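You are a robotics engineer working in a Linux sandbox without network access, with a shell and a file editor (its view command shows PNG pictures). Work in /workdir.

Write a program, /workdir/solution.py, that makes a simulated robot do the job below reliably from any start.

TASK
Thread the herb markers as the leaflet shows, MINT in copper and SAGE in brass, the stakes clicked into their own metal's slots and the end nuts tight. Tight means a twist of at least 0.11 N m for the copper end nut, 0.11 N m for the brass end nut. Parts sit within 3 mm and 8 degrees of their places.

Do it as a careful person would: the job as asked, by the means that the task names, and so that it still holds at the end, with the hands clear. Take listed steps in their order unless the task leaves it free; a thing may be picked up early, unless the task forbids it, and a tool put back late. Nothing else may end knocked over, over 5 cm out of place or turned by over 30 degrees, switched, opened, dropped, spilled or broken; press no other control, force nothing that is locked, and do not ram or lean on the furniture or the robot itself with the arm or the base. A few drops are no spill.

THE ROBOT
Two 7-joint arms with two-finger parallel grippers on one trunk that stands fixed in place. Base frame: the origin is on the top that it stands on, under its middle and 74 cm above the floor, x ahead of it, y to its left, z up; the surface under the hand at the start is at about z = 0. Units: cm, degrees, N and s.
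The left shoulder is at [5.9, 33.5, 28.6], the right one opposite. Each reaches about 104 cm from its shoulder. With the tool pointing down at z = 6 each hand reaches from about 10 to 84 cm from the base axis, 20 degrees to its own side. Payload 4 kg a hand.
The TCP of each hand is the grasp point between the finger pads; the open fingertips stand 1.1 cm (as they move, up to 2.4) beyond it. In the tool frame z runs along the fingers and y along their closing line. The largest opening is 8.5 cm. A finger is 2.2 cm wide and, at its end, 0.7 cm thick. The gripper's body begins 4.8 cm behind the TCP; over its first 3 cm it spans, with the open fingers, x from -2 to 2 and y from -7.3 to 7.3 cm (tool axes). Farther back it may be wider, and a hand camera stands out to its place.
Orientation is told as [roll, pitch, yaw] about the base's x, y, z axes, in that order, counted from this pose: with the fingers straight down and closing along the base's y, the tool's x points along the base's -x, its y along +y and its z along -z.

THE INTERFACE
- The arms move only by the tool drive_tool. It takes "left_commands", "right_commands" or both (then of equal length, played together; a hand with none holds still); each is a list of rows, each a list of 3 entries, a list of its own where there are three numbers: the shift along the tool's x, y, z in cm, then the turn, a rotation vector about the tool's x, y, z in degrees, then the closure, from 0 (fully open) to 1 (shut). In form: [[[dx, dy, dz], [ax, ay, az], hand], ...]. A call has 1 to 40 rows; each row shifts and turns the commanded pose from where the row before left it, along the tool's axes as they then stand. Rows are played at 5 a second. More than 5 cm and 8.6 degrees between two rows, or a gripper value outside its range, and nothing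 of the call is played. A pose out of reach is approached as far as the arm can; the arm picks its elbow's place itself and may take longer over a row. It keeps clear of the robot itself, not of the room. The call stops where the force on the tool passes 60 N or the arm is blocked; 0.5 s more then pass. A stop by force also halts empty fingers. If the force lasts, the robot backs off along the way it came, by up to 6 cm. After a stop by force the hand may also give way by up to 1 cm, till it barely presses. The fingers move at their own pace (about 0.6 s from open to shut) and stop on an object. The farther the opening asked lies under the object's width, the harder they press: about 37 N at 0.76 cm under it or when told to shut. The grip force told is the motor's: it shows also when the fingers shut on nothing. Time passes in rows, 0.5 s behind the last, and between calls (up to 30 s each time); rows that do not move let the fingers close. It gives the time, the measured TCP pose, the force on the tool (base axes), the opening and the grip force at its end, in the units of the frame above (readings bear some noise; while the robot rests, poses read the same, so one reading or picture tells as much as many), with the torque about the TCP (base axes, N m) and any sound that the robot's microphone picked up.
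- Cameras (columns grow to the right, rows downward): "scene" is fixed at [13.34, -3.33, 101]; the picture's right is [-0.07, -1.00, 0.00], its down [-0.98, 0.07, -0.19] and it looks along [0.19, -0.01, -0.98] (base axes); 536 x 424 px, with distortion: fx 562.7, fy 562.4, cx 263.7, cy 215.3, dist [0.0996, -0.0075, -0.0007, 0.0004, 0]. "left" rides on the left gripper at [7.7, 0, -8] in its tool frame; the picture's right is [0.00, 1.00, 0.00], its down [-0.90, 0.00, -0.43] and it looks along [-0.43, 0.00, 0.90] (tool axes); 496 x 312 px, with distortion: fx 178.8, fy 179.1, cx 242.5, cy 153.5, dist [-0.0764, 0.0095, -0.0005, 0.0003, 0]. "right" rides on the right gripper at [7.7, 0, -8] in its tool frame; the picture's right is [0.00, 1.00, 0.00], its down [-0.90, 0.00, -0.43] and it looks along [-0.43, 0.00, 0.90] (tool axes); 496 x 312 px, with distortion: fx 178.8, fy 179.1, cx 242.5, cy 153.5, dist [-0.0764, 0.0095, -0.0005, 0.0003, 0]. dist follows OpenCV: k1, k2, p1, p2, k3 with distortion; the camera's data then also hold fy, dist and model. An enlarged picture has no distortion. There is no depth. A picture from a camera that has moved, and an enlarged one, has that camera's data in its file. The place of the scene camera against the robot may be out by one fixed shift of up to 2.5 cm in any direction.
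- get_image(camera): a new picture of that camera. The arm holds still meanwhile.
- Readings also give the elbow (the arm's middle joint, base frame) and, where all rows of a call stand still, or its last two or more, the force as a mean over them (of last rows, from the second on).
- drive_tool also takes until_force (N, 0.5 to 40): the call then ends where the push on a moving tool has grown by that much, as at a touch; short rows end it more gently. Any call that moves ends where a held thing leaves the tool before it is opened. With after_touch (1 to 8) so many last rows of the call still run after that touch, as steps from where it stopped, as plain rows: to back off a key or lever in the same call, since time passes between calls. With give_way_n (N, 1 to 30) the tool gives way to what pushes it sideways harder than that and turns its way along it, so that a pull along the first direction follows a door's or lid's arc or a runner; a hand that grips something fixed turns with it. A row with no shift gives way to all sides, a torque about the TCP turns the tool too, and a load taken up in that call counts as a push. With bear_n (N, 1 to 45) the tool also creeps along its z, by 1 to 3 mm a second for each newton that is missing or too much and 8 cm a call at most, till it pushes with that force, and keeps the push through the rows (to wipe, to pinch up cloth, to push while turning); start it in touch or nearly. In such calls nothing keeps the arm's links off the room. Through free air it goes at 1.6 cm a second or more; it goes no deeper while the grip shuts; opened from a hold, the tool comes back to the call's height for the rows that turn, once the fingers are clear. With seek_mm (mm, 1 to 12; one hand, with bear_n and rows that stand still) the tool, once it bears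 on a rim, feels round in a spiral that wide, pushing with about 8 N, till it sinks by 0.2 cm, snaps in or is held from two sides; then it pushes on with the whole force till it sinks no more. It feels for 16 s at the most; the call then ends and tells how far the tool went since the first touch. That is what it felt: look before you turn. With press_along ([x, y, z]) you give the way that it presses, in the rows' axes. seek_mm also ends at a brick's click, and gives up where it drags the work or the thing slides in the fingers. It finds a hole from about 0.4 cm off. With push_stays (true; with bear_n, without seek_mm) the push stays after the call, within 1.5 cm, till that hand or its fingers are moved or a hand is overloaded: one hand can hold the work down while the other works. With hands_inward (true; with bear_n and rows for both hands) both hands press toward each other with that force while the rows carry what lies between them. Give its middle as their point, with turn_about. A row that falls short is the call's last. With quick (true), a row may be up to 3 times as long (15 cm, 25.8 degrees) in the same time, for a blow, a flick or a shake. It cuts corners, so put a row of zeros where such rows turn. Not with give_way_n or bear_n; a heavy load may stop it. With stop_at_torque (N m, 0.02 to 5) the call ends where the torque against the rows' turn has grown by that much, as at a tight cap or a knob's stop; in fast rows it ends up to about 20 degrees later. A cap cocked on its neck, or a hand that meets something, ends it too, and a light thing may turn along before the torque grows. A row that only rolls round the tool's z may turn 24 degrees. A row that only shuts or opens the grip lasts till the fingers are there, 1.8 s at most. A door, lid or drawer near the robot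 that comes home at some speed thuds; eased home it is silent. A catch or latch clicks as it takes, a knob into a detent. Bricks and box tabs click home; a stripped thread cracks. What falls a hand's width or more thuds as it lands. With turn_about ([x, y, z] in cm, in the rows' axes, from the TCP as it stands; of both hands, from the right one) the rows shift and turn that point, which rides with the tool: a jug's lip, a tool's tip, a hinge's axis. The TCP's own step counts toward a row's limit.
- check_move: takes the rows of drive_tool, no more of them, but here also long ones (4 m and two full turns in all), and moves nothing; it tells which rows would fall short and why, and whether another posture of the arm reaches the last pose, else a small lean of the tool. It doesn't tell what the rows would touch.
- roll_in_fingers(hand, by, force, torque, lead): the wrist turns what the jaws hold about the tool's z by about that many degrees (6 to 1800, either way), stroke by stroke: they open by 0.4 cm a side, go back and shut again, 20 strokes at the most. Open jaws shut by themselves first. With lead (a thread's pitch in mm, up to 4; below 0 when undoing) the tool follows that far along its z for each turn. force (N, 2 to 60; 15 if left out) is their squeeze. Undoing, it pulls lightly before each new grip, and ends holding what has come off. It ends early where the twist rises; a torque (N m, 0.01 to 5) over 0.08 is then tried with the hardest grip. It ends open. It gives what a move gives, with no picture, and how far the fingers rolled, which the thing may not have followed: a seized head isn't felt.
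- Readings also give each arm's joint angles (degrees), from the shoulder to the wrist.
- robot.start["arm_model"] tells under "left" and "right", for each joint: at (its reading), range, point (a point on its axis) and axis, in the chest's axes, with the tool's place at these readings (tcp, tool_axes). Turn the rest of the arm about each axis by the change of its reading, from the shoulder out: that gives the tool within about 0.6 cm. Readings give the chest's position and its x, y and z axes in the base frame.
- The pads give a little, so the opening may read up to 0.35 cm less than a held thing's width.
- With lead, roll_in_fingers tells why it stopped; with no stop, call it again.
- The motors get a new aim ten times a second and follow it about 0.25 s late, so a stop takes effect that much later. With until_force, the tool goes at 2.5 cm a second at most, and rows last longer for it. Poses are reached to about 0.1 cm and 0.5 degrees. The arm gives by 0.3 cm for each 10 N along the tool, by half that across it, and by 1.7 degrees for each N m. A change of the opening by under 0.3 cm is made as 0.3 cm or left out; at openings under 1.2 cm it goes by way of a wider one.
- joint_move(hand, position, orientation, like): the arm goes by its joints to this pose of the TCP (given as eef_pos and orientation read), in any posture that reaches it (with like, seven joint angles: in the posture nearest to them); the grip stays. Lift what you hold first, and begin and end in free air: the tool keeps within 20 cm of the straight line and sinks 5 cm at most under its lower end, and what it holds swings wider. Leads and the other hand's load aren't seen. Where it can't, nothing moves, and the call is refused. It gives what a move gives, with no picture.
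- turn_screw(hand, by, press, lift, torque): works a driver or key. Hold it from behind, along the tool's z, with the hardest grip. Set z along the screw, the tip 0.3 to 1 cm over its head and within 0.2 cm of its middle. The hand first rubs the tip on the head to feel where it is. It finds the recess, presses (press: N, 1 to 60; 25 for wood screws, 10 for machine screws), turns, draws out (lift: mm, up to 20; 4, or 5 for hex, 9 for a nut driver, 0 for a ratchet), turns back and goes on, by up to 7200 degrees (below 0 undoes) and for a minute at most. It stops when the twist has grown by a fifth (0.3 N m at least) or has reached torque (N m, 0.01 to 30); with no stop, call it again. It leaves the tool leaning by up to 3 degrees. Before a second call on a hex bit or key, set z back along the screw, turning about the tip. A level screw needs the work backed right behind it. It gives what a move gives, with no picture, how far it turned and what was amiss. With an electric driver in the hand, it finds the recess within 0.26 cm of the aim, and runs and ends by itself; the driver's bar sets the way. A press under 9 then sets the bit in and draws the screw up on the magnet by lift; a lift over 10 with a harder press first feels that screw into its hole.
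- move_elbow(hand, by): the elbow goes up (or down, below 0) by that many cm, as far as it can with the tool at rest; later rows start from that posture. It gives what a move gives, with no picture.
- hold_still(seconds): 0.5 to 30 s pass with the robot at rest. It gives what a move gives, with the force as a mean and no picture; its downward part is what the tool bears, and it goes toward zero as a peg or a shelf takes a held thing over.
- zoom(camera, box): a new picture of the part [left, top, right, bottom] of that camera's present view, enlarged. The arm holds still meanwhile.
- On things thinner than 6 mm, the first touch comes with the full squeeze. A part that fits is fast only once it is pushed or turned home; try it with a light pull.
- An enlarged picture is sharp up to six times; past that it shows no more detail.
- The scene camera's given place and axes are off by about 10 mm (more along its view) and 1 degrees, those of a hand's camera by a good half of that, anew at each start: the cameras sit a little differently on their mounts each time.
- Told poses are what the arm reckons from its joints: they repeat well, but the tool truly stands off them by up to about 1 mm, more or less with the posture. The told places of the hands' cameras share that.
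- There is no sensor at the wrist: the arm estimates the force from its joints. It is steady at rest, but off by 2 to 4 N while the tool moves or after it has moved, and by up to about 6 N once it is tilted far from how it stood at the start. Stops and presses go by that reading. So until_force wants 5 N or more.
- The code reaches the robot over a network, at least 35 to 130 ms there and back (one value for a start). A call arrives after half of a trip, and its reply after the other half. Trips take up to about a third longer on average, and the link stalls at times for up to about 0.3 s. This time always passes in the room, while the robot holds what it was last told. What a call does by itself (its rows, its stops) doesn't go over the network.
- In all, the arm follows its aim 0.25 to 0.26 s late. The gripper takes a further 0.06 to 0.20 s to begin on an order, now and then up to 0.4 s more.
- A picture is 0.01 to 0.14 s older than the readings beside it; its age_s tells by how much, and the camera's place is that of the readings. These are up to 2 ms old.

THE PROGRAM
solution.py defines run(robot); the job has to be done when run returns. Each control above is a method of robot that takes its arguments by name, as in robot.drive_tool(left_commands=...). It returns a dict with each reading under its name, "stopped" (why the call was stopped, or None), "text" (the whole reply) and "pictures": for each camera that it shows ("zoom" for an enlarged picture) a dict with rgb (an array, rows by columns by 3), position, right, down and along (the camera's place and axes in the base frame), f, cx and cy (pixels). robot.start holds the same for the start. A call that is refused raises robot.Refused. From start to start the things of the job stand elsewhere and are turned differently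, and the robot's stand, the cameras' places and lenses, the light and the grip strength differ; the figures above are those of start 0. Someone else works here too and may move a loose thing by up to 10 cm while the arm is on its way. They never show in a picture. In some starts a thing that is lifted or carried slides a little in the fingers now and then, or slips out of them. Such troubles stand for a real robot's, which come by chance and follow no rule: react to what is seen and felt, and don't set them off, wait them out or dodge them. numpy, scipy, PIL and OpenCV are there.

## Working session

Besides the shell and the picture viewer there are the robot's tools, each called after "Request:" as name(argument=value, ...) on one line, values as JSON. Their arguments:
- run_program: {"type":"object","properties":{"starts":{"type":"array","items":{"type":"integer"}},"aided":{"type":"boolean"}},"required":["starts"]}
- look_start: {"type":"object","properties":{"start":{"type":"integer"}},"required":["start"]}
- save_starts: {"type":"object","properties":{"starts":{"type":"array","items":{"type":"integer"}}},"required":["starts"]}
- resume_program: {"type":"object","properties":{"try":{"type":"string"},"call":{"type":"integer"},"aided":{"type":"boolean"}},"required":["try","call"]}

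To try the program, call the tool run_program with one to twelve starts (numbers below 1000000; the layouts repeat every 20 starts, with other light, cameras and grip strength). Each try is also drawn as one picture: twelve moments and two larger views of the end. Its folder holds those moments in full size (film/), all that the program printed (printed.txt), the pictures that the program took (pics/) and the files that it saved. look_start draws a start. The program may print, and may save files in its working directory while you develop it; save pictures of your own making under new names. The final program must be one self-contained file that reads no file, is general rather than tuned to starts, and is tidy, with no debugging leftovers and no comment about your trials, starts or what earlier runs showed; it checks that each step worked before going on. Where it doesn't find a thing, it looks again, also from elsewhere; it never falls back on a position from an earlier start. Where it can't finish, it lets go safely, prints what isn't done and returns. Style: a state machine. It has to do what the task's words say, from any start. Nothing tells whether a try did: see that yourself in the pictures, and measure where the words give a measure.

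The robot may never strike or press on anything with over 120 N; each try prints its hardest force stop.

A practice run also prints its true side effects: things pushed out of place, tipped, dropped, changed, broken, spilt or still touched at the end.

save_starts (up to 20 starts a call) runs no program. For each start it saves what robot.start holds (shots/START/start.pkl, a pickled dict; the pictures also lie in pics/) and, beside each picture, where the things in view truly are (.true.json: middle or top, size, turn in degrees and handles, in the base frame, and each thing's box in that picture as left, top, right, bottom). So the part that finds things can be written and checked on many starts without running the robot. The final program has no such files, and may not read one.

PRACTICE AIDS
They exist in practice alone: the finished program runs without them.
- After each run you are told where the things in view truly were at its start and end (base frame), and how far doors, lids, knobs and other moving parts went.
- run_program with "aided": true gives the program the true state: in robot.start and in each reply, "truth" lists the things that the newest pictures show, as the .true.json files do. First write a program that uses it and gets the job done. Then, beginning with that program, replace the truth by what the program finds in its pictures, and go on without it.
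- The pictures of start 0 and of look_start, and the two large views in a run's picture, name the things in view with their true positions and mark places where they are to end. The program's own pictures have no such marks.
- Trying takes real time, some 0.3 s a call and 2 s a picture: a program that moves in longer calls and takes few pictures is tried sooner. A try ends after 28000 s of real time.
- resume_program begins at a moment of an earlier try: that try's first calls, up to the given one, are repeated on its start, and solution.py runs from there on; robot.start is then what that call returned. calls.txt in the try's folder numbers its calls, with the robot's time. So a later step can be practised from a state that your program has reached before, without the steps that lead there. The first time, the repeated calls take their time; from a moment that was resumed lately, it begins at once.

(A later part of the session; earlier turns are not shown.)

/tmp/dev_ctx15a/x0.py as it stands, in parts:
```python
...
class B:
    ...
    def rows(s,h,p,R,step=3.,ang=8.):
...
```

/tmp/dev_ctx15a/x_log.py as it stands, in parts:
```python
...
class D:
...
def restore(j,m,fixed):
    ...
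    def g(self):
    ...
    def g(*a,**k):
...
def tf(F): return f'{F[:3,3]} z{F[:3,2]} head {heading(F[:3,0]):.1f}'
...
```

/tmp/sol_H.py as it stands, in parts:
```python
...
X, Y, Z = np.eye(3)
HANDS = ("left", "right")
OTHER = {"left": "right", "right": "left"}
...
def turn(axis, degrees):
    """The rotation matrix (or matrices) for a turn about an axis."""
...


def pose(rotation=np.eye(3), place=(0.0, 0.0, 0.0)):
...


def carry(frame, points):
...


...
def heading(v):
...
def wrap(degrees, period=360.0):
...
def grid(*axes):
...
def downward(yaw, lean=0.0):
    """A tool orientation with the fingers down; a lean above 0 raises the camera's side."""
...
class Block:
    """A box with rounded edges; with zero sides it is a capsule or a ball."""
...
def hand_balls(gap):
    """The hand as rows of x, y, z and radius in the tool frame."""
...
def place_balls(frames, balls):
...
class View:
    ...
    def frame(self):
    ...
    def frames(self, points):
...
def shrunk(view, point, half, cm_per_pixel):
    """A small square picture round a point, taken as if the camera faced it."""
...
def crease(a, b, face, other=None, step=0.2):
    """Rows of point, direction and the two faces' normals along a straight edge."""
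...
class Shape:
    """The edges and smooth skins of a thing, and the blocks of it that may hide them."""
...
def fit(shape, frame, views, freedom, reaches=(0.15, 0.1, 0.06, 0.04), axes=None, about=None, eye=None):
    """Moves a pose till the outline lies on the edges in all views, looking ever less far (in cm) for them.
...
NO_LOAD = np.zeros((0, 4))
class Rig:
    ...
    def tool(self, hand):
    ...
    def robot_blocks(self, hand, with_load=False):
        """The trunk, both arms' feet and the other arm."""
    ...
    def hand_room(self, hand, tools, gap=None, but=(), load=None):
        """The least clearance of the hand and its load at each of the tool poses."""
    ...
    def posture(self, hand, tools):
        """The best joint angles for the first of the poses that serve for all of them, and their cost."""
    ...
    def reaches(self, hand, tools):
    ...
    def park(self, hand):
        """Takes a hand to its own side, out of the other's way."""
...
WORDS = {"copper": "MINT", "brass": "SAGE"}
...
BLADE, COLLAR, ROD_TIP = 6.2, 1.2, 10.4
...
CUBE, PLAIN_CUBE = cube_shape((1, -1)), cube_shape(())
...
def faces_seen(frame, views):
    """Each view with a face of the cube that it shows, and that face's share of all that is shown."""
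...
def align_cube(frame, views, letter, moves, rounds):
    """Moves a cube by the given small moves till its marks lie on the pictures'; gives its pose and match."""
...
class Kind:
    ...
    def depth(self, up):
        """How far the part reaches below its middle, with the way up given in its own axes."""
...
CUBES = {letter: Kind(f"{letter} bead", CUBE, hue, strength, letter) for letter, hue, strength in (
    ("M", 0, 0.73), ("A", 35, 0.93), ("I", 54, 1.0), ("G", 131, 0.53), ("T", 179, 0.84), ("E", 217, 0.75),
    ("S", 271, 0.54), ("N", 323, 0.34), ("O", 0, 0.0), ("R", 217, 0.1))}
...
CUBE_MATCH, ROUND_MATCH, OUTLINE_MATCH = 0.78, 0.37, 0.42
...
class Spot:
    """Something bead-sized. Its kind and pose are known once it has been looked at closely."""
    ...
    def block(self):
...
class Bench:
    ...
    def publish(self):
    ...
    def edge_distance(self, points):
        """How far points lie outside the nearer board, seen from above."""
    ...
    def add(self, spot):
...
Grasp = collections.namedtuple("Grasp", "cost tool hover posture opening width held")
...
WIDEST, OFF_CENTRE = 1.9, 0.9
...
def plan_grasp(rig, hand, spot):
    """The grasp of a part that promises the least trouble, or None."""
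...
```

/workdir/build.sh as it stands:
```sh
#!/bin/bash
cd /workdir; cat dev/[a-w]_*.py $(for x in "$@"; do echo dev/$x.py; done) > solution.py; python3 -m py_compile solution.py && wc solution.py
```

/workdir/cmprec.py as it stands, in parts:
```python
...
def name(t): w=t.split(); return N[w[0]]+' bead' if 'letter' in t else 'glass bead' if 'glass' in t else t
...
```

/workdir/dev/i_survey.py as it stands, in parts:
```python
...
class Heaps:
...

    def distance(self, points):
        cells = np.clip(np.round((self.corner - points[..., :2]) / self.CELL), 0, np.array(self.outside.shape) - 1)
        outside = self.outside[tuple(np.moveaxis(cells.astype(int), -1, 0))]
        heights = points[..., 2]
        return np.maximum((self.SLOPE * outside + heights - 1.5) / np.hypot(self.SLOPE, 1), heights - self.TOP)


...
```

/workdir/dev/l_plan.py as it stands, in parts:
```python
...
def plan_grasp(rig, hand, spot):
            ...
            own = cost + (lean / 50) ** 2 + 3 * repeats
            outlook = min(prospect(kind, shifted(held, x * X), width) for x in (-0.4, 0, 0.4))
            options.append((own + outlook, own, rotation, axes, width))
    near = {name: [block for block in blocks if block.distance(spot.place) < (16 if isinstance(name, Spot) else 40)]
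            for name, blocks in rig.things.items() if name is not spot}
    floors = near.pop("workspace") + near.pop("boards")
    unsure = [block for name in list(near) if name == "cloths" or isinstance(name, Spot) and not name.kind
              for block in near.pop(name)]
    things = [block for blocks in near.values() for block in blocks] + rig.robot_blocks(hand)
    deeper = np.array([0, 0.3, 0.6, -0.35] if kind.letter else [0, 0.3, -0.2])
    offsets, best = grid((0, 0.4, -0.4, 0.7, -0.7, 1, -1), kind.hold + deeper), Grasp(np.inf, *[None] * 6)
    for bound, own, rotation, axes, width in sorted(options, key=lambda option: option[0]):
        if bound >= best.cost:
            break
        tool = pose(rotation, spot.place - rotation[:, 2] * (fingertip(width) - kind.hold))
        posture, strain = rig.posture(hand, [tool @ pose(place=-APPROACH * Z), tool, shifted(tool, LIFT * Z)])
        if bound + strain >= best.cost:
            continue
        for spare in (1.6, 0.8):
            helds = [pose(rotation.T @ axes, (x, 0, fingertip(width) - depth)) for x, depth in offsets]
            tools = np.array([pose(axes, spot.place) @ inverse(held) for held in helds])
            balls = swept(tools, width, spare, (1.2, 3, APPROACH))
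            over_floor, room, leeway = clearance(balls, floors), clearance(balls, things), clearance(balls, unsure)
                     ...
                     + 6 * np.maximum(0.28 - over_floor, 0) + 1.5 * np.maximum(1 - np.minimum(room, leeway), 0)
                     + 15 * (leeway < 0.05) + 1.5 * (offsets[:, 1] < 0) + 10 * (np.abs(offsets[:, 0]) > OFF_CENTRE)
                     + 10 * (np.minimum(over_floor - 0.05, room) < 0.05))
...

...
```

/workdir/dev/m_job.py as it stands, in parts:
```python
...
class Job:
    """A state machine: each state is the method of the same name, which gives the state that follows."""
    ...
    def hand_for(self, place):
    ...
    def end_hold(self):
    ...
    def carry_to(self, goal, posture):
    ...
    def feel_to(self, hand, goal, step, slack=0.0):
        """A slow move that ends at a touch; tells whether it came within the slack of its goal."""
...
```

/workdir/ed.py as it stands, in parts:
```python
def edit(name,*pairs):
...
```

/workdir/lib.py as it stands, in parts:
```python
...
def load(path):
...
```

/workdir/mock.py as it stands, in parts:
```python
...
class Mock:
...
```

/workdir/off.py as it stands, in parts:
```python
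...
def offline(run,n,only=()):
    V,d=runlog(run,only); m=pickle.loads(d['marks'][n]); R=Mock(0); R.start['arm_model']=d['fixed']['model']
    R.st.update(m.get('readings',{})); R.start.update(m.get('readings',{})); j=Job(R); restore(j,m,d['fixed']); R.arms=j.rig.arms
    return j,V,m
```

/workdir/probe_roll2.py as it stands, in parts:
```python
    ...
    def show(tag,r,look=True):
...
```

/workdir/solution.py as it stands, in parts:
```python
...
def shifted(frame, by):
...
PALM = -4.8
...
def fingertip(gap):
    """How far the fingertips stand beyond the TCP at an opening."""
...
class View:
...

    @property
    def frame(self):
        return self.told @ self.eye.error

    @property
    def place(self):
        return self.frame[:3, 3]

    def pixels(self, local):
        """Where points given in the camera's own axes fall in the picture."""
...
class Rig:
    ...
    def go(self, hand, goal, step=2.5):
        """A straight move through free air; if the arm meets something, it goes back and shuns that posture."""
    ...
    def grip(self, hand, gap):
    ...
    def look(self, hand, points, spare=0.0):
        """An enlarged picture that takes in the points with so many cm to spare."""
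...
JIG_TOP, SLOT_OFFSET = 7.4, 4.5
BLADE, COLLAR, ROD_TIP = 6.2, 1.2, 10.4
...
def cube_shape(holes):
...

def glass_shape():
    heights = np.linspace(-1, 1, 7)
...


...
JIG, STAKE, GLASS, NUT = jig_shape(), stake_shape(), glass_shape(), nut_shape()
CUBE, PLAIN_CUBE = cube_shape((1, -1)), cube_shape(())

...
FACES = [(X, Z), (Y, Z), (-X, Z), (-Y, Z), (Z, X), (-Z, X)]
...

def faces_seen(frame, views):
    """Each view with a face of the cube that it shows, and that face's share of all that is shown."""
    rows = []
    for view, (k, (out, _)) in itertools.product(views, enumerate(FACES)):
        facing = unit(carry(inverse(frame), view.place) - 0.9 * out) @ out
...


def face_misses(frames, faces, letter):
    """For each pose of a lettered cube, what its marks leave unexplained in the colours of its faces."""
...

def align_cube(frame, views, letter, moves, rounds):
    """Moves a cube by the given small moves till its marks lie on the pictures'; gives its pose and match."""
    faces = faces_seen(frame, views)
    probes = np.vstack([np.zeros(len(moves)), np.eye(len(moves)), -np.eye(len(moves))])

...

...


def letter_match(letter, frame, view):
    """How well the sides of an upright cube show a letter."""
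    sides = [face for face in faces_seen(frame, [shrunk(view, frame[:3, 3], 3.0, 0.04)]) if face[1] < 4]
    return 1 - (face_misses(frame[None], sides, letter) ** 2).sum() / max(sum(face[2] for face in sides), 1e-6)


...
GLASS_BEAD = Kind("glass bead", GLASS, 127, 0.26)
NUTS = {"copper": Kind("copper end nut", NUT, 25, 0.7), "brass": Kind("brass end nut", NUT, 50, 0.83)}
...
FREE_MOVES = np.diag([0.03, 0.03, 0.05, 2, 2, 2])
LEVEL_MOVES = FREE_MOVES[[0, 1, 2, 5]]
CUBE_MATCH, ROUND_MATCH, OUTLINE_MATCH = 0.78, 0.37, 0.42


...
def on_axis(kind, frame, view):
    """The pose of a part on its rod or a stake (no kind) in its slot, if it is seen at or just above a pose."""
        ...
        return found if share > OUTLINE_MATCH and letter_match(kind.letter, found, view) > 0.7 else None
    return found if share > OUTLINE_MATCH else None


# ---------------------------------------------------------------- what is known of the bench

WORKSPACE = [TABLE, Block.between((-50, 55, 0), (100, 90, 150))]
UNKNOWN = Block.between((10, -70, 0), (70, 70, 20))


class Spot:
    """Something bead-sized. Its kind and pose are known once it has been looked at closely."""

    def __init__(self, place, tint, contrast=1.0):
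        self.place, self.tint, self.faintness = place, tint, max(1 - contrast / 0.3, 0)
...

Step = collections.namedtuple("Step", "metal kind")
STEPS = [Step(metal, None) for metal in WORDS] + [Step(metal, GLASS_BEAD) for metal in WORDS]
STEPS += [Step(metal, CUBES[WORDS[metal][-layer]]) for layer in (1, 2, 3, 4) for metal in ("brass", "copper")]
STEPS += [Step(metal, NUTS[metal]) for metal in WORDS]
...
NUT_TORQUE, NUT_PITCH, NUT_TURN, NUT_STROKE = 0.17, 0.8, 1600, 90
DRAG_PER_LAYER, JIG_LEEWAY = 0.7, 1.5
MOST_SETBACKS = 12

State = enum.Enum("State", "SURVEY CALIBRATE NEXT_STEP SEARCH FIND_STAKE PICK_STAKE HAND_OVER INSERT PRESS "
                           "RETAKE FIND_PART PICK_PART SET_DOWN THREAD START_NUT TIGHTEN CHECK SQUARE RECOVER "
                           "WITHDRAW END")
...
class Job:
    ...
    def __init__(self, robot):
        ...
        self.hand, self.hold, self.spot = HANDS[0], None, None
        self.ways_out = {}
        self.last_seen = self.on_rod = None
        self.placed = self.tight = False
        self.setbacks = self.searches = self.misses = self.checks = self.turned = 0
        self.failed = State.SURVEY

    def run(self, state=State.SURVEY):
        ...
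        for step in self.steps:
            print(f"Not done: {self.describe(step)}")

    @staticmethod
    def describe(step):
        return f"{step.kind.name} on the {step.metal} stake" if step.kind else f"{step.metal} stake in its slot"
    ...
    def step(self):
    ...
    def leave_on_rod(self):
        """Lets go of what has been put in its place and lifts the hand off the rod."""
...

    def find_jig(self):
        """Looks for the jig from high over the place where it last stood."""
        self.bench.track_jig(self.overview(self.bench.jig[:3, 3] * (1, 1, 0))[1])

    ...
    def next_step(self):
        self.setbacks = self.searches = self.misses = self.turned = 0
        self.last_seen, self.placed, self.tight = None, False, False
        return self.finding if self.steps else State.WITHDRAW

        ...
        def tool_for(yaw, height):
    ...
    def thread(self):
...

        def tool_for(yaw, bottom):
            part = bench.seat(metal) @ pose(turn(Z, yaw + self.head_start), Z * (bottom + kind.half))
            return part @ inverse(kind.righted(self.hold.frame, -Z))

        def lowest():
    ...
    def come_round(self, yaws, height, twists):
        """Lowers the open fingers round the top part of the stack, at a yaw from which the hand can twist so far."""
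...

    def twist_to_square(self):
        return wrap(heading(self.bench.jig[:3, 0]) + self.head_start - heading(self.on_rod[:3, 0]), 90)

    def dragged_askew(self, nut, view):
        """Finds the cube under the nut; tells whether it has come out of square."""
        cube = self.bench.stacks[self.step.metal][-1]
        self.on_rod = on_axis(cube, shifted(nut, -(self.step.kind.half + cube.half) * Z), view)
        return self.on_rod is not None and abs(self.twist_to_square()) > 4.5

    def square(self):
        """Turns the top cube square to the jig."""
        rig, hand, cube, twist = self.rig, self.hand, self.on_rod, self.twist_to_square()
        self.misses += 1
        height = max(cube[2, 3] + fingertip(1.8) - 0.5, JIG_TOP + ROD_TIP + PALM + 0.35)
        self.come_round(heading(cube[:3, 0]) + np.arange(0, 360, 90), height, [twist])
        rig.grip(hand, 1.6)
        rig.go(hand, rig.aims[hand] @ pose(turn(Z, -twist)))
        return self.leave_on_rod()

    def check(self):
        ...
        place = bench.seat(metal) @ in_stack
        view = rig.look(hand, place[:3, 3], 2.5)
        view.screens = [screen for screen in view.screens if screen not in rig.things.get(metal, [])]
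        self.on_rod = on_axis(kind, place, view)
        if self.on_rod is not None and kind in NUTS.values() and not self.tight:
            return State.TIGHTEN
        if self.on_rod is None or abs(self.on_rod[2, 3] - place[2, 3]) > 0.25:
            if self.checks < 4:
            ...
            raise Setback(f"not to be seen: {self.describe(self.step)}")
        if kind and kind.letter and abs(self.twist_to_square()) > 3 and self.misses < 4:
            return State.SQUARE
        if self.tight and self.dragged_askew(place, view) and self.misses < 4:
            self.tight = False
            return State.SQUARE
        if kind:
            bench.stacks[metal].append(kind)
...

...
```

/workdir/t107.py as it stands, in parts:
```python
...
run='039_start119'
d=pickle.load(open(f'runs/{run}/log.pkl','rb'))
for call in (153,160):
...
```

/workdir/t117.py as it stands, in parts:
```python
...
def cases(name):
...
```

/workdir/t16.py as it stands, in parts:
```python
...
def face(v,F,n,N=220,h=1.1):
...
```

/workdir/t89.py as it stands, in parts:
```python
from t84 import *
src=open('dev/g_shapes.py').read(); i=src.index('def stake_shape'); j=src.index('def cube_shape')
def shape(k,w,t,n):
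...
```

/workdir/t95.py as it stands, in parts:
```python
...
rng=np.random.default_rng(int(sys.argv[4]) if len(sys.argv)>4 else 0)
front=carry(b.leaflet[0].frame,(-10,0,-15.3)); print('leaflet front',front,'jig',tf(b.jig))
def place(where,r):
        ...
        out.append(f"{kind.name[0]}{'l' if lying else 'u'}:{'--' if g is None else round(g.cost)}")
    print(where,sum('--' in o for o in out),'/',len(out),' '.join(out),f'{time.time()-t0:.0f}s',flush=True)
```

```bash
cd /workdir && cat > t119.py <<'E'
from t117 import *
SIDES=Shape([crease(a,b,X,step=.16)@np.kron(np.eye(4),turn(Z,s)) for s in (0,90,180,270) for a,b in (((.89,-.8,-.88),(.89,.8,-.88)),((.89,-.88,-.8),(.89,-.88,.6)),((.89,.88,-.8),(.89,.88,.6)))])
def sidefaces(F,small): return [f for f in faces_seen(F,[small]) if f[1]<4]
import lib
_fs=lib.faces_seen
def only_sides(frame,views):
    r=[f for f in _fs(frame,views) if f[1]<4]; t=sum(f[2] for f in r); return [(v,k,w/t) for v,k,w in r]
def spin_of(letter,frame,view):
    small=shrunk(view,frame[:3,3],3.0,0.04)
    lib.faces_seen=only_sides
    moves=np.diag([.01,.01,.02,2,2,2])[[0,1,2,5]]
    F,m=max((align_cube(frame@pose(turn(Z,s)),[small],letter,moves,6) for s in range(-40,45,10)),key=lambda p:p[1])
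    lib.faces_seen=_fs
    G,share=fit(SIDES,F,[view],(0.03,0.03,0.03,0.5,0.5,3),(0.06,0.04))
    y=lambda A:wrap(heading(A[:3,0])-heading(frame[:3,0]),90)
    return y(F),m,y(G),share,np.linalg.norm((F-frame)[:2,3])
if __name__=='__main__':
    R={}
    for c,v,seat,kinds in cases('stack'):
        h=COLLAR
        for i,k in enumerate(kinds):
            F=seat@pose(place=Z*(h+k.half)); h+=2*k.half
            if not k.letter or not v.frames(carry(F,.9*grid((-1,1),(-1,1),(-1,1)))).all(): continue
            under=len(kinds)-1-i
            R.setdefault((k.letter,under),[]).append(spin_of(k.letter,F,v))
    for key,a in sorted(R.items(),key=lambda p:(p[0][1],p[0][0])):
        a=np.array(a); print(key,len(a),'letter %.1f sd %.1f max %.1f'%(a[:,0].mean(),a[:,0].std(),abs(a[:,0]).max()),'match med %.2f min %.2f'%(np.median(a[:,1]),a[:,1].min()),'edges %.1f sd %.1f max %.1f'%(a[:,2].mean(),a[:,2].std(),abs(a[:,2]).max()),'share %.2f'%a[:,3].min(),'off %.2f'%a[:,4].max())
E
time python3 t119.py
```

```text
('A', 0) 27 letter 2.5 sd 0.6 max 3.7 match med 0.96 min 0.95 edges 2.6 sd 0.6 max 3.5 share 0.69 off 0.12
('E', 0) 29 letter 0.8 sd 0.7 max 2.5 match med 0.96 min 0.91 edges 0.9 sd 0.6 max 2.3 share 0.68 off 0.53
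('G', 0) 27 letter 1.1 sd 0.4 max 2.0 match med 0.96 min 0.88 edges 1.4 sd 0.7 max 2.9 share 0.66 off 0.16
('I', 0) 27 letter 2.9 sd 2.2 max 13.9 match med 0.98 min 0.96 edges 2.9 sd 1.8 max 11.8 share 0.50 off 0.18
('M', 0) 27 letter 3.5 sd 0.6 max 5.6 match med 0.96 min 0.95 edges 3.5 sd 0.6 max 5.0 share 0.69 off 0.14
('N', 0) 27 letter 0.1 sd 0.8 max 2.8 match med 0.96 min 0.95 edges 1.4 sd 0.8 max 4.1 share 0.69 off 0.23
('S', 0) 27 letter 3.8 sd 0.7 max 5.0 match med 0.97 min 0.95 edges 3.5 sd 0.7 max 4.6 share 0.72 off 0.14
('T', 0) 28 letter 1.0 sd 1.2 max 5.9 match med 0.97 min 0.96 edges 0.9 sd 1.0 max 5.4 share 0.70 off 0.18
('A', 1) 27 letter 2.7 sd 0.6 max 3.8 match med 0.95 min 0.90 edges 2.6 sd 0.6 max 3.6 share 0.68 off 0.25
('E', 1) 27 letter 0.7 sd 0.9 max 2.4 match med 0.96 min 0.89 edges 0.8 sd 0.9 max 2.7 share 0.64 off 0.34
('G', 1) 27 letter 1.2 sd 0.3 max 2.1 match med 0.96 min 0.95 edges 1.4 sd 0.6 max 2.1 share 0.69 off 0.33
('I', 1) 27 letter 2.7 sd 0.7 max 4.5 match med 0.98 min 0.96 edges 2.6 sd 0.5 max 3.7 share 0.68 off 0.19
('M', 1) 52 letter 2.3 sd 2.5 max 7.8 match med 0.96 min 0.93 edges 2.5 sd 2.6 max 8.1 share 0.62 off 0.20
('N', 1) 27 letter 0.2 sd 0.9 max 3.5 match med 0.96 min 0.95 edges 1.3 sd 1.0 max 4.6 share 0.70 off 0.18
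('S', 1) 53 letter 2.7 sd 2.0 max 9.9 match med 0.97 min 0.93 edges 2.4 sd 2.0 max 9.1 share 0.69 off 0.15
('T', 1) 27 letter 0.8 sd 0.8 max 2.5 match med 0.98 min 0.95 edges 0.8 sd 0.5 max 1.9 share 0.66 off 0.29
('E', 2) 17 letter 0.5 sd 0.7 max 1.9 match med 0.96 min 0.94 edges 0.7 sd 0.6 max 1.6 share 0.68 off 0.33
('G', 2) 7 letter 1.4 sd 0.5 max 2.0 match med 0.95 min 0.94 edges 1.4 sd 0.3 max 1.9 share 0.72 off 0.19
('N', 2) 6 letter 0.5 sd 0.2 max 0.7 match med 0.95 min 0.94 edges 1.5 sd 0.2 max 1.7 share 0.81 off 0.14
('T', 2) 19 letter 0.7 sd 0.8 max 1.9 match med 0.97 min 0.95 edges 0.7 sd 0.3 max 1.2 share 0.66 off 0.18
real	0m25.115s
user	0m24.842s
sys	0m0.472s
```

```bash
cd /workdir && cat > t120.py <<'E'
from t119 import *
R={}
for c,v,seat,kinds in cases('stack'):
    h=COLLAR
    for i,k in enumerate(kinds):
        F=seat@pose(place=Z*(h+k.half)); h+=2*k.half
        if k.letter not in('M','S','I') or not v.frames(carry(F,.9*grid((-1,1),(-1,1),(-1,1)))).all(): continue
        a=spin_of(k.letter,F,v); R.setdefault((c['run'],k.letter),[]).append((c['l']['n'],round(a[0],1),round(a[2],1),round(a[1],2),round(a[4],2)))
for key,a in R.items():
    if max(abs(r[1]) for r in a)>5.5 or min(r[1] for r in a)<-2.5: print(key,[tuple(map(float,r)) for r in a])
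E
python3 t120.py
```

```text
('038_start70', 'I') [(391.0, 13.9, 11.8, 0.99, 0.12), (443.0, 1.6, 1.6, 0.97, 0.12)]
('038_start70', 'M') [(443.0, 3.2, 3.2, 0.95, 0.05), (465.0, 5.9, 5.9, 0.95, 0.02)]
('038_start71', 'S') [(471.0, 3.4, 2.8, 0.97, 0.08), (649.0, 5.6, 4.0, 0.97, 0.03), (700.0, 1.0, 1.3, 0.96, 0.03)]
('038_start72', 'M') [(445.0, 3.5, 3.1, 0.95, 0.03), (471.0, -2.6, -1.6, 0.95, 0.03), (524.0, -4.2, -3.8, 0.95, 0.1)]
('038_start75', 'M') [(466.0, 3.0, 3.2, 0.95, 0.03), (492.0, 5.6, 5.0, 0.96, 0.08), (545.0, 1.7, 1.0, 0.95, 0.15)]
('039_start127', 'M') [(484.0, 2.7, 3.0, 0.96, 0.03), (510.0, 4.4, 4.4, 0.96, 0.04), (561.0, -5.6, -5.6, 0.95, 0.04)]
('040_start129', 'M') [(455.0, 3.5, 3.7, 0.96, 0.07), (481.0, 5.7, 5.8, 0.93, 0.13), (532.0, 3.9, 3.8, 0.96, 0.06)]
('040_start130', 'M') [(440.0, 5.6, 5.0, 0.95, 0.02), (466.0, 7.8, 7.8, 0.95, 0.02), (519.0, 6.6, 6.0, 0.95, 0.07)]
('040_start131', 'S') [(527.0, 4.9, 4.2, 0.97, 0.03), (690.0, 9.9, 9.1, 0.97, 0.06), (743.0, 7.0, 6.7, 0.97, 0.11)]
('040_start136', 'M') [(581.0, 3.4, 3.4, 0.96, 0.02), (608.0, 5.8, 8.1, 0.96, 0.04), (658.0, 4.1, 5.5, 0.96, 0.02)]
```

```bash
cd /workdir && cat > t121.py <<'E'
from t119 import *
def spins(letter,frame,view,shape,w=.5):
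    small=shrunk(view,frame[:3,3],3.0,0.04)
    lib.faces_seen=only_sides
    moves=np.diag([.01,.01,.02,2,2,2])[[0,1,2,5]]; rows=[]
    for s in range(-40,45,10):
        F,m=align_cube(frame@pose(turn(Z,s)),[small],letter,moves,6)
        if m>CUBE_MATCH:
            G,share=fit(shape,F,[view],(0.03,0.03,0.03,0.5,0.5,3),(0.06,0.04)); rows.append((m+w*share,wrap(heading(G[:3,0])-heading(frame[:3,0]),90),m,share))
    lib.faces_seen=_fs
    return max(rows)[1:] if rows else (np.nan,)*3
if __name__=='__main__':
  for shape in (SIDES,PLAIN_CUBE):
    R={}
    for c,v,seat,kinds in cases('stack'):
        h=COLLAR
        for i,k in enumerate(kinds):
            F=seat@pose(place=Z*(h+k.half)); h+=2*k.half
            if not k.letter or not v.frames(carry(F,.9*grid((-1,1),(-1,1),(-1,1)))).all(): continue
            under=len(kinds)-1-i
            R.setdefault((k.letter,min(under,1)),[]).append(spins(k.letter,F,v,shape))
    for key,a in sorted(R.items(),key=lambda p:(p[0][1],p[0][0])):
        a=np.array(a); print(key,len(a),'%.1f sd %.1f max %.1f'%(a[:,0].mean(),a[:,0].std(),abs(a[:,0]).max()),'share %.2f'%a[:,2].min(),end=' | ')
    print()
E
time python3 t121.py
```

```text
Traceback (most recent call last):
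  File "/workdir/t121.py", line 21, in <module>
    R.setdefault((k.letter,min(under,1)),[]).append(spins(k.letter,F,v,shape))
                                                    ~~~~~^^^^^^^^^^^^^^^^^^^^
  File "/workdir/t121.py", line 10, in spins
    lib.faces_seen=_fs
                   ^^^
NameError: name '_fs' is not defined

real	0m0.578s
user	0m0.678s
sys	0m0.098s
```

```bash
cd /workdir && sed -i '1a from t119 import _fs' t121.py && time python3 t121.py
```

```text
('A', 0) 27 2.7 sd 0.7 max 4.3 share 0.71 | ('E', 0) 29 0.9 sd 0.7 max 2.5 share 0.74 | ('G', 0) 27 1.5 sd 0.6 max 2.9 share 0.68 | ('I', 0) 27 2.7 sd 0.9 max 6.7 share 0.64 | ('M', 0) 27 3.5 sd 0.6 max 5.0 share 0.72 | ('N', 0) 27 1.5 sd 0.9 max 4.8 share 0.73 | ('S', 0) 27 3.5 sd 0.6 max 4.6 share 0.72 | ('T', 0) 28 0.9 sd 1.0 max 5.3 share 0.76 | ('A', 1) 27 2.6 sd 0.5 max 3.6 share 0.69 | ('E', 1) 44 0.7 sd 0.7 max 2.5 share 0.65 | ('G', 1) 34 1.4 sd 0.5 max 2.1 share 0.70 | ('I', 1) 27 2.6 sd 0.6 max 4.0 share 0.69 | ('M', 1) 52 2.5 sd 2.5 max 8.1 share 0.69 | ('N', 1) 33 1.4 sd 0.9 max 4.6 share 0.73 | ('S', 1) 53 2.4 sd 1.9 max 9.1 share 0.69 | ('T', 1) 46 0.8 sd 0.5 max 2.0 share 0.69 | 
('A', 0) 27 2.6 sd 0.5 max 3.4 share 0.65 | ('E', 0) 29 0.8 sd 0.7 max 2.4 share 0.66 | ('G', 0) 27 1.4 sd 0.5 max 2.4 share 0.61 | ('I', 0) 27 2.6 sd 1.0 max 6.8 share 0.40 | ('M', 0) 27 3.5 sd 0.6 max 4.7 share 0.59 | ('N', 0) 27 1.5 sd 1.0 max 4.7 share 0.60 | ('S', 0) 27 3.6 sd 0.7 max 4.9 share 0.64 | ('T', 0) 28 0.9 sd 1.0 max 5.4 share 0.70 | ('A', 1) 27 2.6 sd 0.6 max 3.6 share 0.39 | ('E', 1) 44 0.7 sd 1.1 max 3.1 share 0.41 | ('G', 1) 34 1.8 sd 0.7 max 3.3 share 0.49 | ('I', 1) 27 2.8 sd 0.8 max 4.3 share 0.40 | ('M', 1) 52 2.5 sd 2.4 max 7.1 share 0.54 | ('N', 1) 33 1.1 sd 1.0 max 3.8 share 0.45 |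 ('S', 1) 53 2.6 sd 2.1 max 10.3 share 0.54 | ('T', 1) 46 0.9 sd 0.8 max 2.8 share 0.41 | 
real	0m57.914s
user	0m57.558s
sys	0m0.480s
```

```bash
cd /workdir && cp -r dev /tmp/dev_H && cat ed.py && cat > p1.py <<'E'
from ed import *
edit('g_shapes','''def glass_shape():''','''def side_shape():
    """The edges of a cube that show even when something lies on it."""
    corners = np.array([(0.89, -0.88, 0.6), (0.89, -0.88, -0.88), (0.89, 0.88, -0.88), (0.89, 0.88, 0.6)])
    return Shape([crease(quarter @ a, quarter @ b, quarter @ X, step=0.16)
                  for quarter in turn(Z, np.arange(0, 360, 90)) for a, b in zip(corners, corners[1:])])


def glass_shape():''','''CUBE, PLAIN_CUBE = cube_shape((1, -1)), cube_shape(())''','''CUBE, PLAIN_CUBE, CUBE_SIDES = cube_shape((1, -1)), cube_shape(()), side_shape()''')
edit('j_parts','''def faces_seen(frame, views):''','''def faces_seen(frame, views, sides_only=False):''',
'''itertools.product(views, enumerate(FACES)):''','''itertools.product(views, enumerate(FACES[:4] if sides_only else FACES)):''',
'''def align_cube(frame, views, letter, moves, rounds):''','''def align_cube(frame, views, letter, moves, rounds, sides_only=False):''',
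'''    faces = faces_seen(frame, views)
''','''    faces = faces_seen(frame, views, sides_only)
''',
'''    sides = [face for face in faces_seen(frame, [shrunk(view, frame[:3, 3], 3.0, 0.04)]) if face[1] < 4]
    return 1 - (face_misses(frame[None], sides, letter) ** 2).sum() / max(sum(face[2] for face in sides), 1e-6)
''','''    sides = faces_seen(frame, [shrunk(view, frame[:3, 3], 3.0, 0.04)], True)
    return 1 - (face_misses(frame[None], sides, letter) ** 2).sum()
''',
'''LEVEL_MOVES = FREE_MOVES[[0, 1, 2, 5]]
''','''LEVEL_MOVES = FREE_MOVES[[0, 1, 2, 5]]
ROD_MOVES = np.diag([0.01, 0.01, 0.02, 2, 2, 2])[[0, 1, 2, 5]]
''','''    return found if share > OUTLINE_MATCH else None
''','''    return found if share > OUTLINE_MATCH else None


def spin_on_rod(letter, frame, view):
    """How far a cube in a stack is turned from a pose, going by its sides alone; None if they do not show."""
    small, found = [shrunk(view, frame[:3, 3], 3.0, 0.04)], []
    for spin in range(-40, 45, 10):
        aligned, match = align_cube(frame @ pose(turn(Z, spin)), small, letter, ROD_MOVES, 6, True)
        if match > 0.7:
            fitted, share = fit(CUBE_SIDES, aligned, [view], (0.03, 0.03, 0.03, 0.5, 0.5, 3), (0.06, 0.04))
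            found.append((match + share / 2, wrap(heading(fitted[:3, 0]) - heading(frame[:3, 0]), 90)))
    return max(found)[1] if found else None
''')
edit('m_job','''Step = collections.namedtuple("Step", "metal kind")
''','''Step = collections.namedtuple("Step", "metal kind")
Twist = collections.namedtuple("Twist", "kind frame angle")
''','''DRAG_PER_LAYER, JIG_LEEWAY = 0.7, 1.5
MOST_SETBACKS = 12
''','''DRAG_PER_LAYER, JIG_LEEWAY = 0.7, 1.5
IN_LINE, SQUARE_ENOUGH, ASKEW = 3.0, 4.0, 8.0
MOST_SETBACKS, MOST_TWISTS = 12, 6
''','''        self.ways_out = {}
        self.last_seen = self.on_rod = None
''','''        self.ways_out, self.askew = {}, {}
        self.last_seen = self.on_rod = self.twist = None
''','''self.misses = self.checks = self.turned = 0
        self.failed''','''self.misses = self.checks = self.turned = self.twists = 0
        self.failed''','''            print(f"Not done: {self.describe(step)}")
''','''            print(f"Not done: {self.describe(step)}")
        for kind in itertools.chain(*self.askew.values()):
            print(f"Not done: {kind.name} square to the jig")
''','''    @property
    def head_start(self):
        """How far a cube is set against the way that tightening the nut will drag it round."""
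        return DRAG_PER_LAYER * len(self.bench.stacks[self.step.metal]) if self.step.kind.letter else 0
''','''    @property
    def lowest_on_stake(self):
        """How far down over a stake the TCP can go before the palm meets the rod or the nut on it."""
        return JIG_TOP + ROD_TIP + 1.5 * (self.step.kind.shape is NUT) + PALM + 0.35

    def head_start(self, layer):
        """How far a cube is set against the way that tightening the nut will drag it round."""
        return 0 if self.turned else DRAG_PER_LAYER * layer
''','''self.searches = self.misses = self.turned = 0
        self.last_seen, self.placed''','''self.searches = self.misses = self.turned = self.twists = 0
        self.last_seen, self.placed''',
'''        def tool_for(yaw, bottom):
            part = bench.seat(metal) @ pose(turn(Z, yaw + self.head_start), Z * (bottom + kind.half))
''','''        def tool_for(yaw, bottom):
            spin = turn(Z, yaw + self.head_start(len(bench.stacks[metal])))
            part = bench.seat(metal) @ pose(spin, Z * (bottom + kind.half))
''','''    def twist_to_square(self):
        return wrap(heading(self.bench.jig[:3, 0]) + self.head_start - heading(self.on_rod[:3, 0]), 90)

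    def dragged_askew(self, nut, view):
        """Finds the cube under the nut; tells whether it has come out of square."""
        cube = self.bench.stacks[self.step.metal][-1]
        self.on_rod = on_axis(cube, shifted(nut, -(self.step.kind.half + cube.half) * Z), view)
        return self.on_rod is not None and abs(self.twist_to_square()) > 4.5

    def square(self):
        """Turns the top cube square to the jig."""
        rig, hand, cube, twist = self.rig, self.hand, self.on_rod, self.twist_to_square()
        self.misses += 1
        height = max(cube[2, 3] + fingertip(1.8) - 0.5, JIG_TOP + ROD_TIP + PALM + 0.35)
        self.come_round(heading(cube[:3, 0]) + np.arange(0, 360, 90), height, [twist])
        rig.grip(hand, 1.6)
        rig.go(hand, rig.aims[hand] @ pose(turn(Z, -twist)))
        return self.leave_on_rod()
''','''    def look_at_cubes(self):
        """The twist to square for each cube that shows on the stake, from the bottom up."""
        metal, twists = self.step.metal, []
        kinds, seat = self.bench.stacks[metal] + [self.step.kind], self.bench.seat(metal)
        halves = np.array([kind.half for kind in kinds])
        middles = np.outer(COLLAR + 2 * np.cumsum(halves) - halves, Z)
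        view = self.look_at_stack(carry(seat, middles[1:5]), 2.0)
        for layer, kind in enumerate(kinds[1:5], 1):
            place = seat @ pose(turn(Z, self.head_start(layer)), middles[layer])
            spin = spin_on_rod(kind.letter, place, view)
            if spin is not None:
                twists.append(Twist(kind, place @ pose(turn(Z, spin)), -spin))
        self.askew[metal] = [twist.kind for twist in twists if abs(twist.angle) > ASKEW]
        return twists

    def needs_squaring(self):
        """Picks the cube to turn next, if any. Before one can be taken, those above it have to be in line with it."""
        fingertips = self.lowest_on_stake - fingertip(1.8)
        cubes = [cube for cube in self.look_at_cubes() if cube.frame[2, 3] + 0.5 > fingertips]
        cubes = list(itertools.dropwhile(lambda cube: abs(cube.angle) < SQUARE_ENOUGH, cubes))
        steps = [upper._replace(angle=wrap(heading(lower.frame[:3, 0]) - heading(upper.frame[:3, 0]), 90))
                 for lower, upper in zip(cubes, cubes[1:])]
        twists = cubes[:1] + [step for step in steps if abs(step.angle) > IN_LINE]
        self.twist = twists[-1] if twists and self.twists < MOST_TWISTS else None
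        return self.twist is not None

    def square(self):
        """Turns a cube with those above it; unless the nut bears on them, they are lifted off those below."""
        rig, hand, (_, cube, angle) = self.rig, self.hand, self.twist
        self.twists, self.tight = self.twists + 1, False
        height = max(cube[2, 3] + fingertip(1.8) - 0.5, self.lowest_on_stake)
        self.come_round(heading(cube[:3, 0]) + np.arange(0, 360, 90), height, [angle])
        rig.grip(hand, 1.6)
        taken, turned = rig.aims[hand], rig.aims[hand] @ pose(turn(Z, -angle))
        lifted = [] if self.turned else [shifted(tool, 0.2 * Z) for tool in (taken, turned)]
        for goal in lifted + [turned]:
            rig.go(hand, goal)
        return self.leave_on_rod()
''','''        view = rig.look(hand, place[:3, 3], 2.5)
        view.screens = [screen for screen in view.screens if screen not in rig.things.get(metal, [])]
        self.on_rod = on_axis(kind, place, view)
        if self.on_rod is not None and kind in NUTS.values() and not self.tight:
            return State.TIGHTEN
''','''        self.on_rod = on_axis(kind, place, self.look_at_stack(place[:3, 3], 2.5))
        if self.on_rod is not None and kind in NUTS.values() and not self.tight:
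            return State.SQUARE if self.needs_squaring() else State.TIGHTEN
''','''        if kind and kind.letter and abs(self.twist_to_square()) > 3 and self.misses < 4:
            return State.SQUARE
        if self.tight and self.dragged_askew(place, view) and self.misses < 4:
            self.tight = False
            return State.SQUARE
''','''        if kind and kind is not GLASS_BEAD and self.needs_squaring():
            return State.SQUARE
''','''    def find_jig(self):
''','''    def look_at_stack(self, points, spare):
        view, stack = self.rig.look(self.hand, points, spare), self.rig.things.get(self.step.metal, [])
        view.screens = [screen for screen in view.screens if screen not in stack]
        return view

    def find_jig(self):
''')
E
python3 p1.py && ./build.sh && python3 -c "import solution" && awk 'length>120' solution.py | head
```

```text
def edit(name,*pairs):
    p=f'/workdir/dev/{name}.py'; s=open(p).read()
    for a,b in zip(pairs[::2],pairs[1::2]):
        assert s.count(a)==1,(name,s.count(a),a[:80]); s=s.replace(a,b)
    open(p,'w').write(s)
def between(name,a,b,new):
    p=f'/workdir/dev/{name}.py'; s=open(p).read(); i=s.index(a); j=s.index(b,i) if b else len(s)
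    open(p,'w').write(s[:i]+new+s[j:])
  2593  16061 131755 solution.py
```

```bash
cd /workdir && cat > t122.py <<'E'
# graspability of parts lying against the leaflet's sides etc., with an error in the model of the wall
from off import *
import sys,time
run,call=sys.argv[1],int(sys.argv[2]); N=int(sys.argv[3])
d=pickle.load(open(f'runs/{run}/log.pkl','rb')); call=max(k for k in d['marks'] if k<=call); m=pickle.loads(d['marks'][call]); R=Mock(0)
R.start['arm_model']=d['fixed']['model']; R.st.update(m['readings']); R.start.update(m['readings']); j=Job(R); restore(j,m,d['fixed']); b=j.bench; rig=j.rig
for h in HANDS: rig.park(h)
b.spots=[]; b.publish()
rng=np.random.default_rng(int(sys.argv[4]))
L=b.leaflet[0].frame; front=carry(L,(-10,0,-15.3)); F=pose(turn(Z,heading(L[:3,1])-90),front); print('leaflet front',tf(F),'jig',tf(b.jig))
for where in sys.argv[5:]:
    out=[]; t0=time.time()
    for i in range(N):
        kind=[NUTS['copper'],NUTS['copper'],GLASS_BEAD,CUBES['M']][i%4]; yaw=rng.uniform(0,360); lying=rng.random()<.8
        rot=turn(Z,yaw)@(turn(Y,90) if lying else np.eye(3)); gap=rng.uniform(0,.8)**2*1.5; err=rng.uniform(-.3,.3)
        if where=='side':
            s=-1 if i%8<6 else 1; n=s*F[:3,1]; wall=carry(F,(rng.uniform(1,13),s*(21+err),0))
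        if where=='front': n=-F[:3,0]; wall=carry(F,(err,rng.uniform(-20,20),0))
        if where=='jigend': s=rng.choice([-1,1]); n=s*b.jig[:3,0]; wall=carry(b.jig,(s*8.8,rng.uniform(-4,4),0))*(1,1,0)
        if where=='jigside': s=rng.choice([-1,1]); n=s*b.jig[:3,1]; wall=carry(b.jig,(rng.uniform(-8,8),s*4.5,0))*(1,1,0)
        r=float(kind.depth(n@rot))*(.9 if not kind.letter else 1); r=max(r,min(kind.half,kind.radius))
        p=wall+n*(r+gap)+Z*kind.depth(Z@rot)
        if b.edge_distance(p)<1.2: continue
        s=Spot(p,np.zeros(2)); s.kind=kind; s.frame=pose(rot,p); b.spots=[s]; b.publish()
        hand=j.hand_for(p); g=plan_grasp(rig,hand,s) or plan_grasp(rig,OTHER[hand],s)
        if g is not None:
            B=place_balls([g.tool],np.vstack([hand_balls(g.opening),hand_balls(g.width)]))[0]; true=((B[:,:3]-wall)@n-B[:,3]).min()
        out.append(f"{kind.name[0]}{'l' if lying else 'u'}:{'--' if g is None else str(round(g.cost))+('(%.1f)'%true if where=='side' else '')}")
    print(where,sum('--' in o for o in out),'/',len(out),' '.join(out),f'{time.time()-t0:.0f}s',flush=True)
E
cat off.py; time python3 t122.py 046_start99 500 16 0 side front jigend
```

```text
# offline restore of a logged moment on the kinematic mock
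from mock import *
import sys
src=open('/workdir/dev/x_log.py').read(); exec(src[src.index('def restore'):src.index('def wrap_state')])
def offline(run,n,only=()):
    V,d=runlog(run,only); m=pickle.loads(d['marks'][n]); R=Mock(0); R.start['arm_model']=d['fixed']['model']
    R.st.update(m.get('readings',{})); R.start.update(m.get('readings',{})); j=Job(R); restore(j,m,d['fixed']); R.arms=j.rig.arms
    return j,V,m
leaflet front [43.   -1.75  0.  ] z[0. 0. 1.] head -4.0 jig [ 28.38 -11.92   7.4 ] z[-0.  0.  1.] head -173.6
side 7 / 16 cl:-- cl:-- gl:34(0.7) Mu:19(0.8) cl:-- cu:18(0.5) gl:33(0.3) Ml:18(-0.8) cl:-- cl:-- gl:21(1.0) Ml:17(-4.1) cl:-- cl:14(-0.9) gu:-- Ml:24(0.7) 390s
Still running in the background as job /tmp/bash_jobs.1000/12e3709c66c2 (pid 6257).
```

```bash
cd /workdir && kill -- -$(cat /tmp/bash_jobs.1000/12e3709c66c2/pid); nproc; cat > p2.py <<'E'
from ed import *
edit('c_room','''    def distance(self, points):
        over =''','''    def clear_of(self, point, radius):
        """The block, shrunk as far as it takes to leave room for a ball that is known to be there."""
        return Block(self.frame, self.half, self.radius + min(self.distance(point) - radius, 0))

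    def distance(self, points):
        over =''')
edit('l_plan','''    things = [block for blocks in near.values() for block in blocks] + rig.robot_blocks(hand)
    deeper = np.array([0, 0.3, 0.6, -0.35] if kind.letter else [0, 0.3, -0.2])
    offsets, best = grid((0, 0.4, -0.4, 0.7, -0.7, 1, -1), kind.hold + deeper), Grasp(np.inf, *[None] * 6)
''','''    near["leaflet"] = [block.clear_of(spot.place, min(kind.half, kind.radius)) for block in near["leaflet"]]
    things = [block for blocks in near.values() for block in blocks] + rig.robot_blocks(hand)
    deeper = np.array([0, 0.3, 0.6, -0.35] if kind.letter else [0, 0.3, -0.2, -0.4, -0.6])
    offsets, best = grid((0, 0.4, -0.4, 0.7, -0.7, 1, -1), kind.hold + deeper), Grasp(np.inf, *[None] * 6)
    skimpy = (np.abs(offsets[:, 0]) > OFF_CENTRE) | (offsets[:, 1] < kind.hold - 0.36)
''','''10 * (np.abs(offsets[:, 0]) > OFF_CENTRE)''','''10 * skimpy''')
E
python3 p2.py && ./build.sh && time timeout 500 python3 t122.py 046_start99 500 16 0 side
```

```text
2
  2599  16115 132173 solution.py
leaflet front [43.   -1.75  0.  ] z[0. 0. 1.] head -4.0 jig [ 28.38 -11.92   7.4 ] z[-0.  0.  1.] head -173.6
side 0 / 16 cl:37(0.7) cl:36(0.8) gl:33(0.9) Mu:19(0.8) cl:27(0.7) cu:17(1.0) gl:33(0.3) Ml:18(-0.8) cl:35(0.6) cl:37(1.2) gl:21(0.8) Ml:17(-4.1) cl:35(-5.9) cl:14(-0.9) gu:20(0.4) Ml:24(0.7) 434s
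real	7m15.223s
user	7m8.881s
sys	0m0.237s
```

```bash
cd /workdir && python3 - <<'E'
from ed import *
edit('l_plan','''    skimpy = (np.abs(offsets[:, 0]) > OFF_CENTRE) | (offsets[:, 1] < kind.hold - 0.36)
''','''    skimpy = 10 * (np.abs(offsets[:, 0]) > OFF_CENTRE) + 10 * (offsets[:, 1] < kind.hold - 0.36)
''','''+ 10 * skimpy''','''+ skimpy''')
E
cat > dev/x_twist.py <<'E'
# dev only: one stake, planted twists and parts put against the leaflet's side
import random
class TW: plan=None; done=set(); rng=None
PLANS=[('brass',{1:(45,2),3:(-20,5),4:(9,6)}),('copper',{1:(25,4),2:(-7,6),3:(-7,6)}),('brass',{2:(35,3),3:(12,6)}),('copper',{1:(-40,3),4:(-8,6),2:(15,5)})]
_ns=Job.next_step
def next_step(self):
    if TW.plan is None:
        TW.rng=random.Random(int(abs(self.bench.jig[0,3])*1000)); metal,TW.plan=PLANS[int(os.getcwd()[-1])%4 if os.getcwd()[-1].isdigit() else TW.rng.randrange(4)]
        self.steps=[s for s in self.steps if s.metal==metal]; say('PLAN',metal,TW.plan); print('PLAN',metal,TW.plan)
    return _ns(self)
import os
Job.next_step=next_step
_hs=Job.head_start
Job.head_start=lambda self,layer:_hs(self,layer)+(TW.plan.get(layer,(0,0))[0] if D.state=='thread' else 0)
_spin=spin_on_rod
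def spin_on_rod(letter,frame,view):
    j=D.job; layer=WORDS[j.step.metal][::-1].index(letter)+1; stage=len(j.bench.stacks[j.step.metal])+bool(j.turned)
    r=_spin(letter,frame,view); blind=stage<TW.plan.get(layer,(0,0))[1]
    say('    spin',letter,None if r is None else round(r,1),'BLIND' if blind else '')
    return 0.0 if blind else r
_sq=Job.square
def square(self): say('    TWIST',self.twist.kind.name,round(self.twist.angle,1)); return _sq(self)
Job.square=square
_pp=Job.pick_part
def pick_part(self):
    r=_pp(self); k=self.step.kind; rig,h=self.rig,self.hand
    if k.letter or h!='right' or k.name in TW.done: return r
    TW.done.add(k.name)
    L=self.bench.leaflet[0].frame; F=pose(turn(Z,heading(L[:3,1])-90),carry(L,(-10,0,-15.3))); n=-F[:3,1]
    R=max((downward(y,l) for y in range(0,360,2) for l in (35,-35)),key=lambda R:-R[:,2]@n+R[:,0]@n)
    for x in (TW.rng.uniform(7,12.5),6,4,2):
        wall=carry(F,(x,-21,0)); tool=lambda far,z:pose(R,wall+n*far+Z*z-R[:,2]*2.4)
        if rig.reaches(h,[tool(7,6),tool(1.8,1)]) and rig.hand_room(h,[tool(7,6),tool(6.5,1)],3.2,('leaflet',),NO_LOAD).min()>.2: break
    else: say('  NO PLANT'); return r
    say('  PLANT',k.name,'at',wall); D.state='plant'
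    self.carry_to(tool(7,6),rig.posture(h,[tool(7,6),tool(1.8,1)])[0]); rig.go(h,tool(2.6,3)); self.feel_to(h,tool(1.9,1.05),.3)
    rig.grip(h,2.8); self.end_hold(); rig.go(h,tool(4,5)); rig.go(h,tool(6.5,4)); rig.grip(h,.6); rig.go(h,tool(6.5,.95)); self.feel_to(h,tool(2.0,.95),.3); rig.go(h,tool(4,1.2)); rig.go(h,tool(7,7))
    self.last_seen=wall+n
    return State.SEARCH
Job.pick_part=pick_part
E
./build.sh x_log x_twist && python3 -c "import solution"; cat summ.py | head -30
```

```text
  2756  16937 143592 solution.py
# summ.py NNN : compact story of each try
import sys,glob,re
for p in sorted(glob.glob(f'/workdir/runs/{sys.argv[1]}_start*/trace.txt'),key=lambda p:int(re.search(r'start(\d+)',p)[1])):
    L=open(p).read().split('\n'); out=[]; cur=''; n=0
    for l in L:
        m=re.match(r'== (\w+) after #(\d+) t=(\d+) : ?(.*)',l)
        if m:
            st,n=m[1],m[2]
            if st=='NEXT_STEP': out.append(' |'+(m[4].split(' on ')[0].replace(' bead','').replace(' stake in its slot','St').replace(' end nut','Nut').replace('copper','Cu').replace('brass','Br').replace('glass','gl')))
            elif st in('SEARCH','SET_DOWN','SQUARE','RETAKE'): out.append(f' {st.lower()}@{n}')
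            elif st=='CHECK' and cur=='CHECK': out.append(f' recheck@{n}')
            cur=st
        elif 'SETBACK' in l: out.append(f'\n   [{cur}@{n}: {l.strip()[8:90]}]')
        elif 'seek_mm' in l: out.append(' seek'+(re.search(r'first touch: (\[.*?\])',l) or [0,'?'])[1].replace(' ',''))
        elif 'recognise' in l and '-> None' in l: out.append(f' unrec@{n}')
        elif 'leant' in l or 'thud' in l or 'crack' in l or 'left the' in l: out.append(f'\n   <{l.split()[0]} {l[l.index("F["):][15:130]}>')
        elif l.startswith(('Traceback','peak')) or 'Error' in l: out.append('\n   '+l[:150])
        elif 'in_fingers: agree' in l:
            m=re.search(r'change \[(.*?)\] ([\d.]+)',l); c=[float(x) for x in m[1].split()]
            if max(map(abs,c))>(.3 if cur=='PICK_PART' else .15) or float(m[2])>4: out.append(f' slid@{n}({cur[:4]} {c} {m[2]})')
        elif 'hanging_stake: share' in l and 'None' not in l:
            m=re.search(r'foot moved \[(.*?)\]',l); c=[float(x) for x in m[1].split()]
            if max(map(abs,c))>.3: out.append(f' swung@{n}{c}')
        elif re.search(r'(in_fingers|hanging_stake|offered_stake|on_axis):.*None',l): out.append(f' {l.split(":")[0].strip()}None@{n}')
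    t=''.join(out); print(p.split('/')[-2]+':'+(t if len(t)<1500 else t[:1100]+' ... '+t[-300:]))
```

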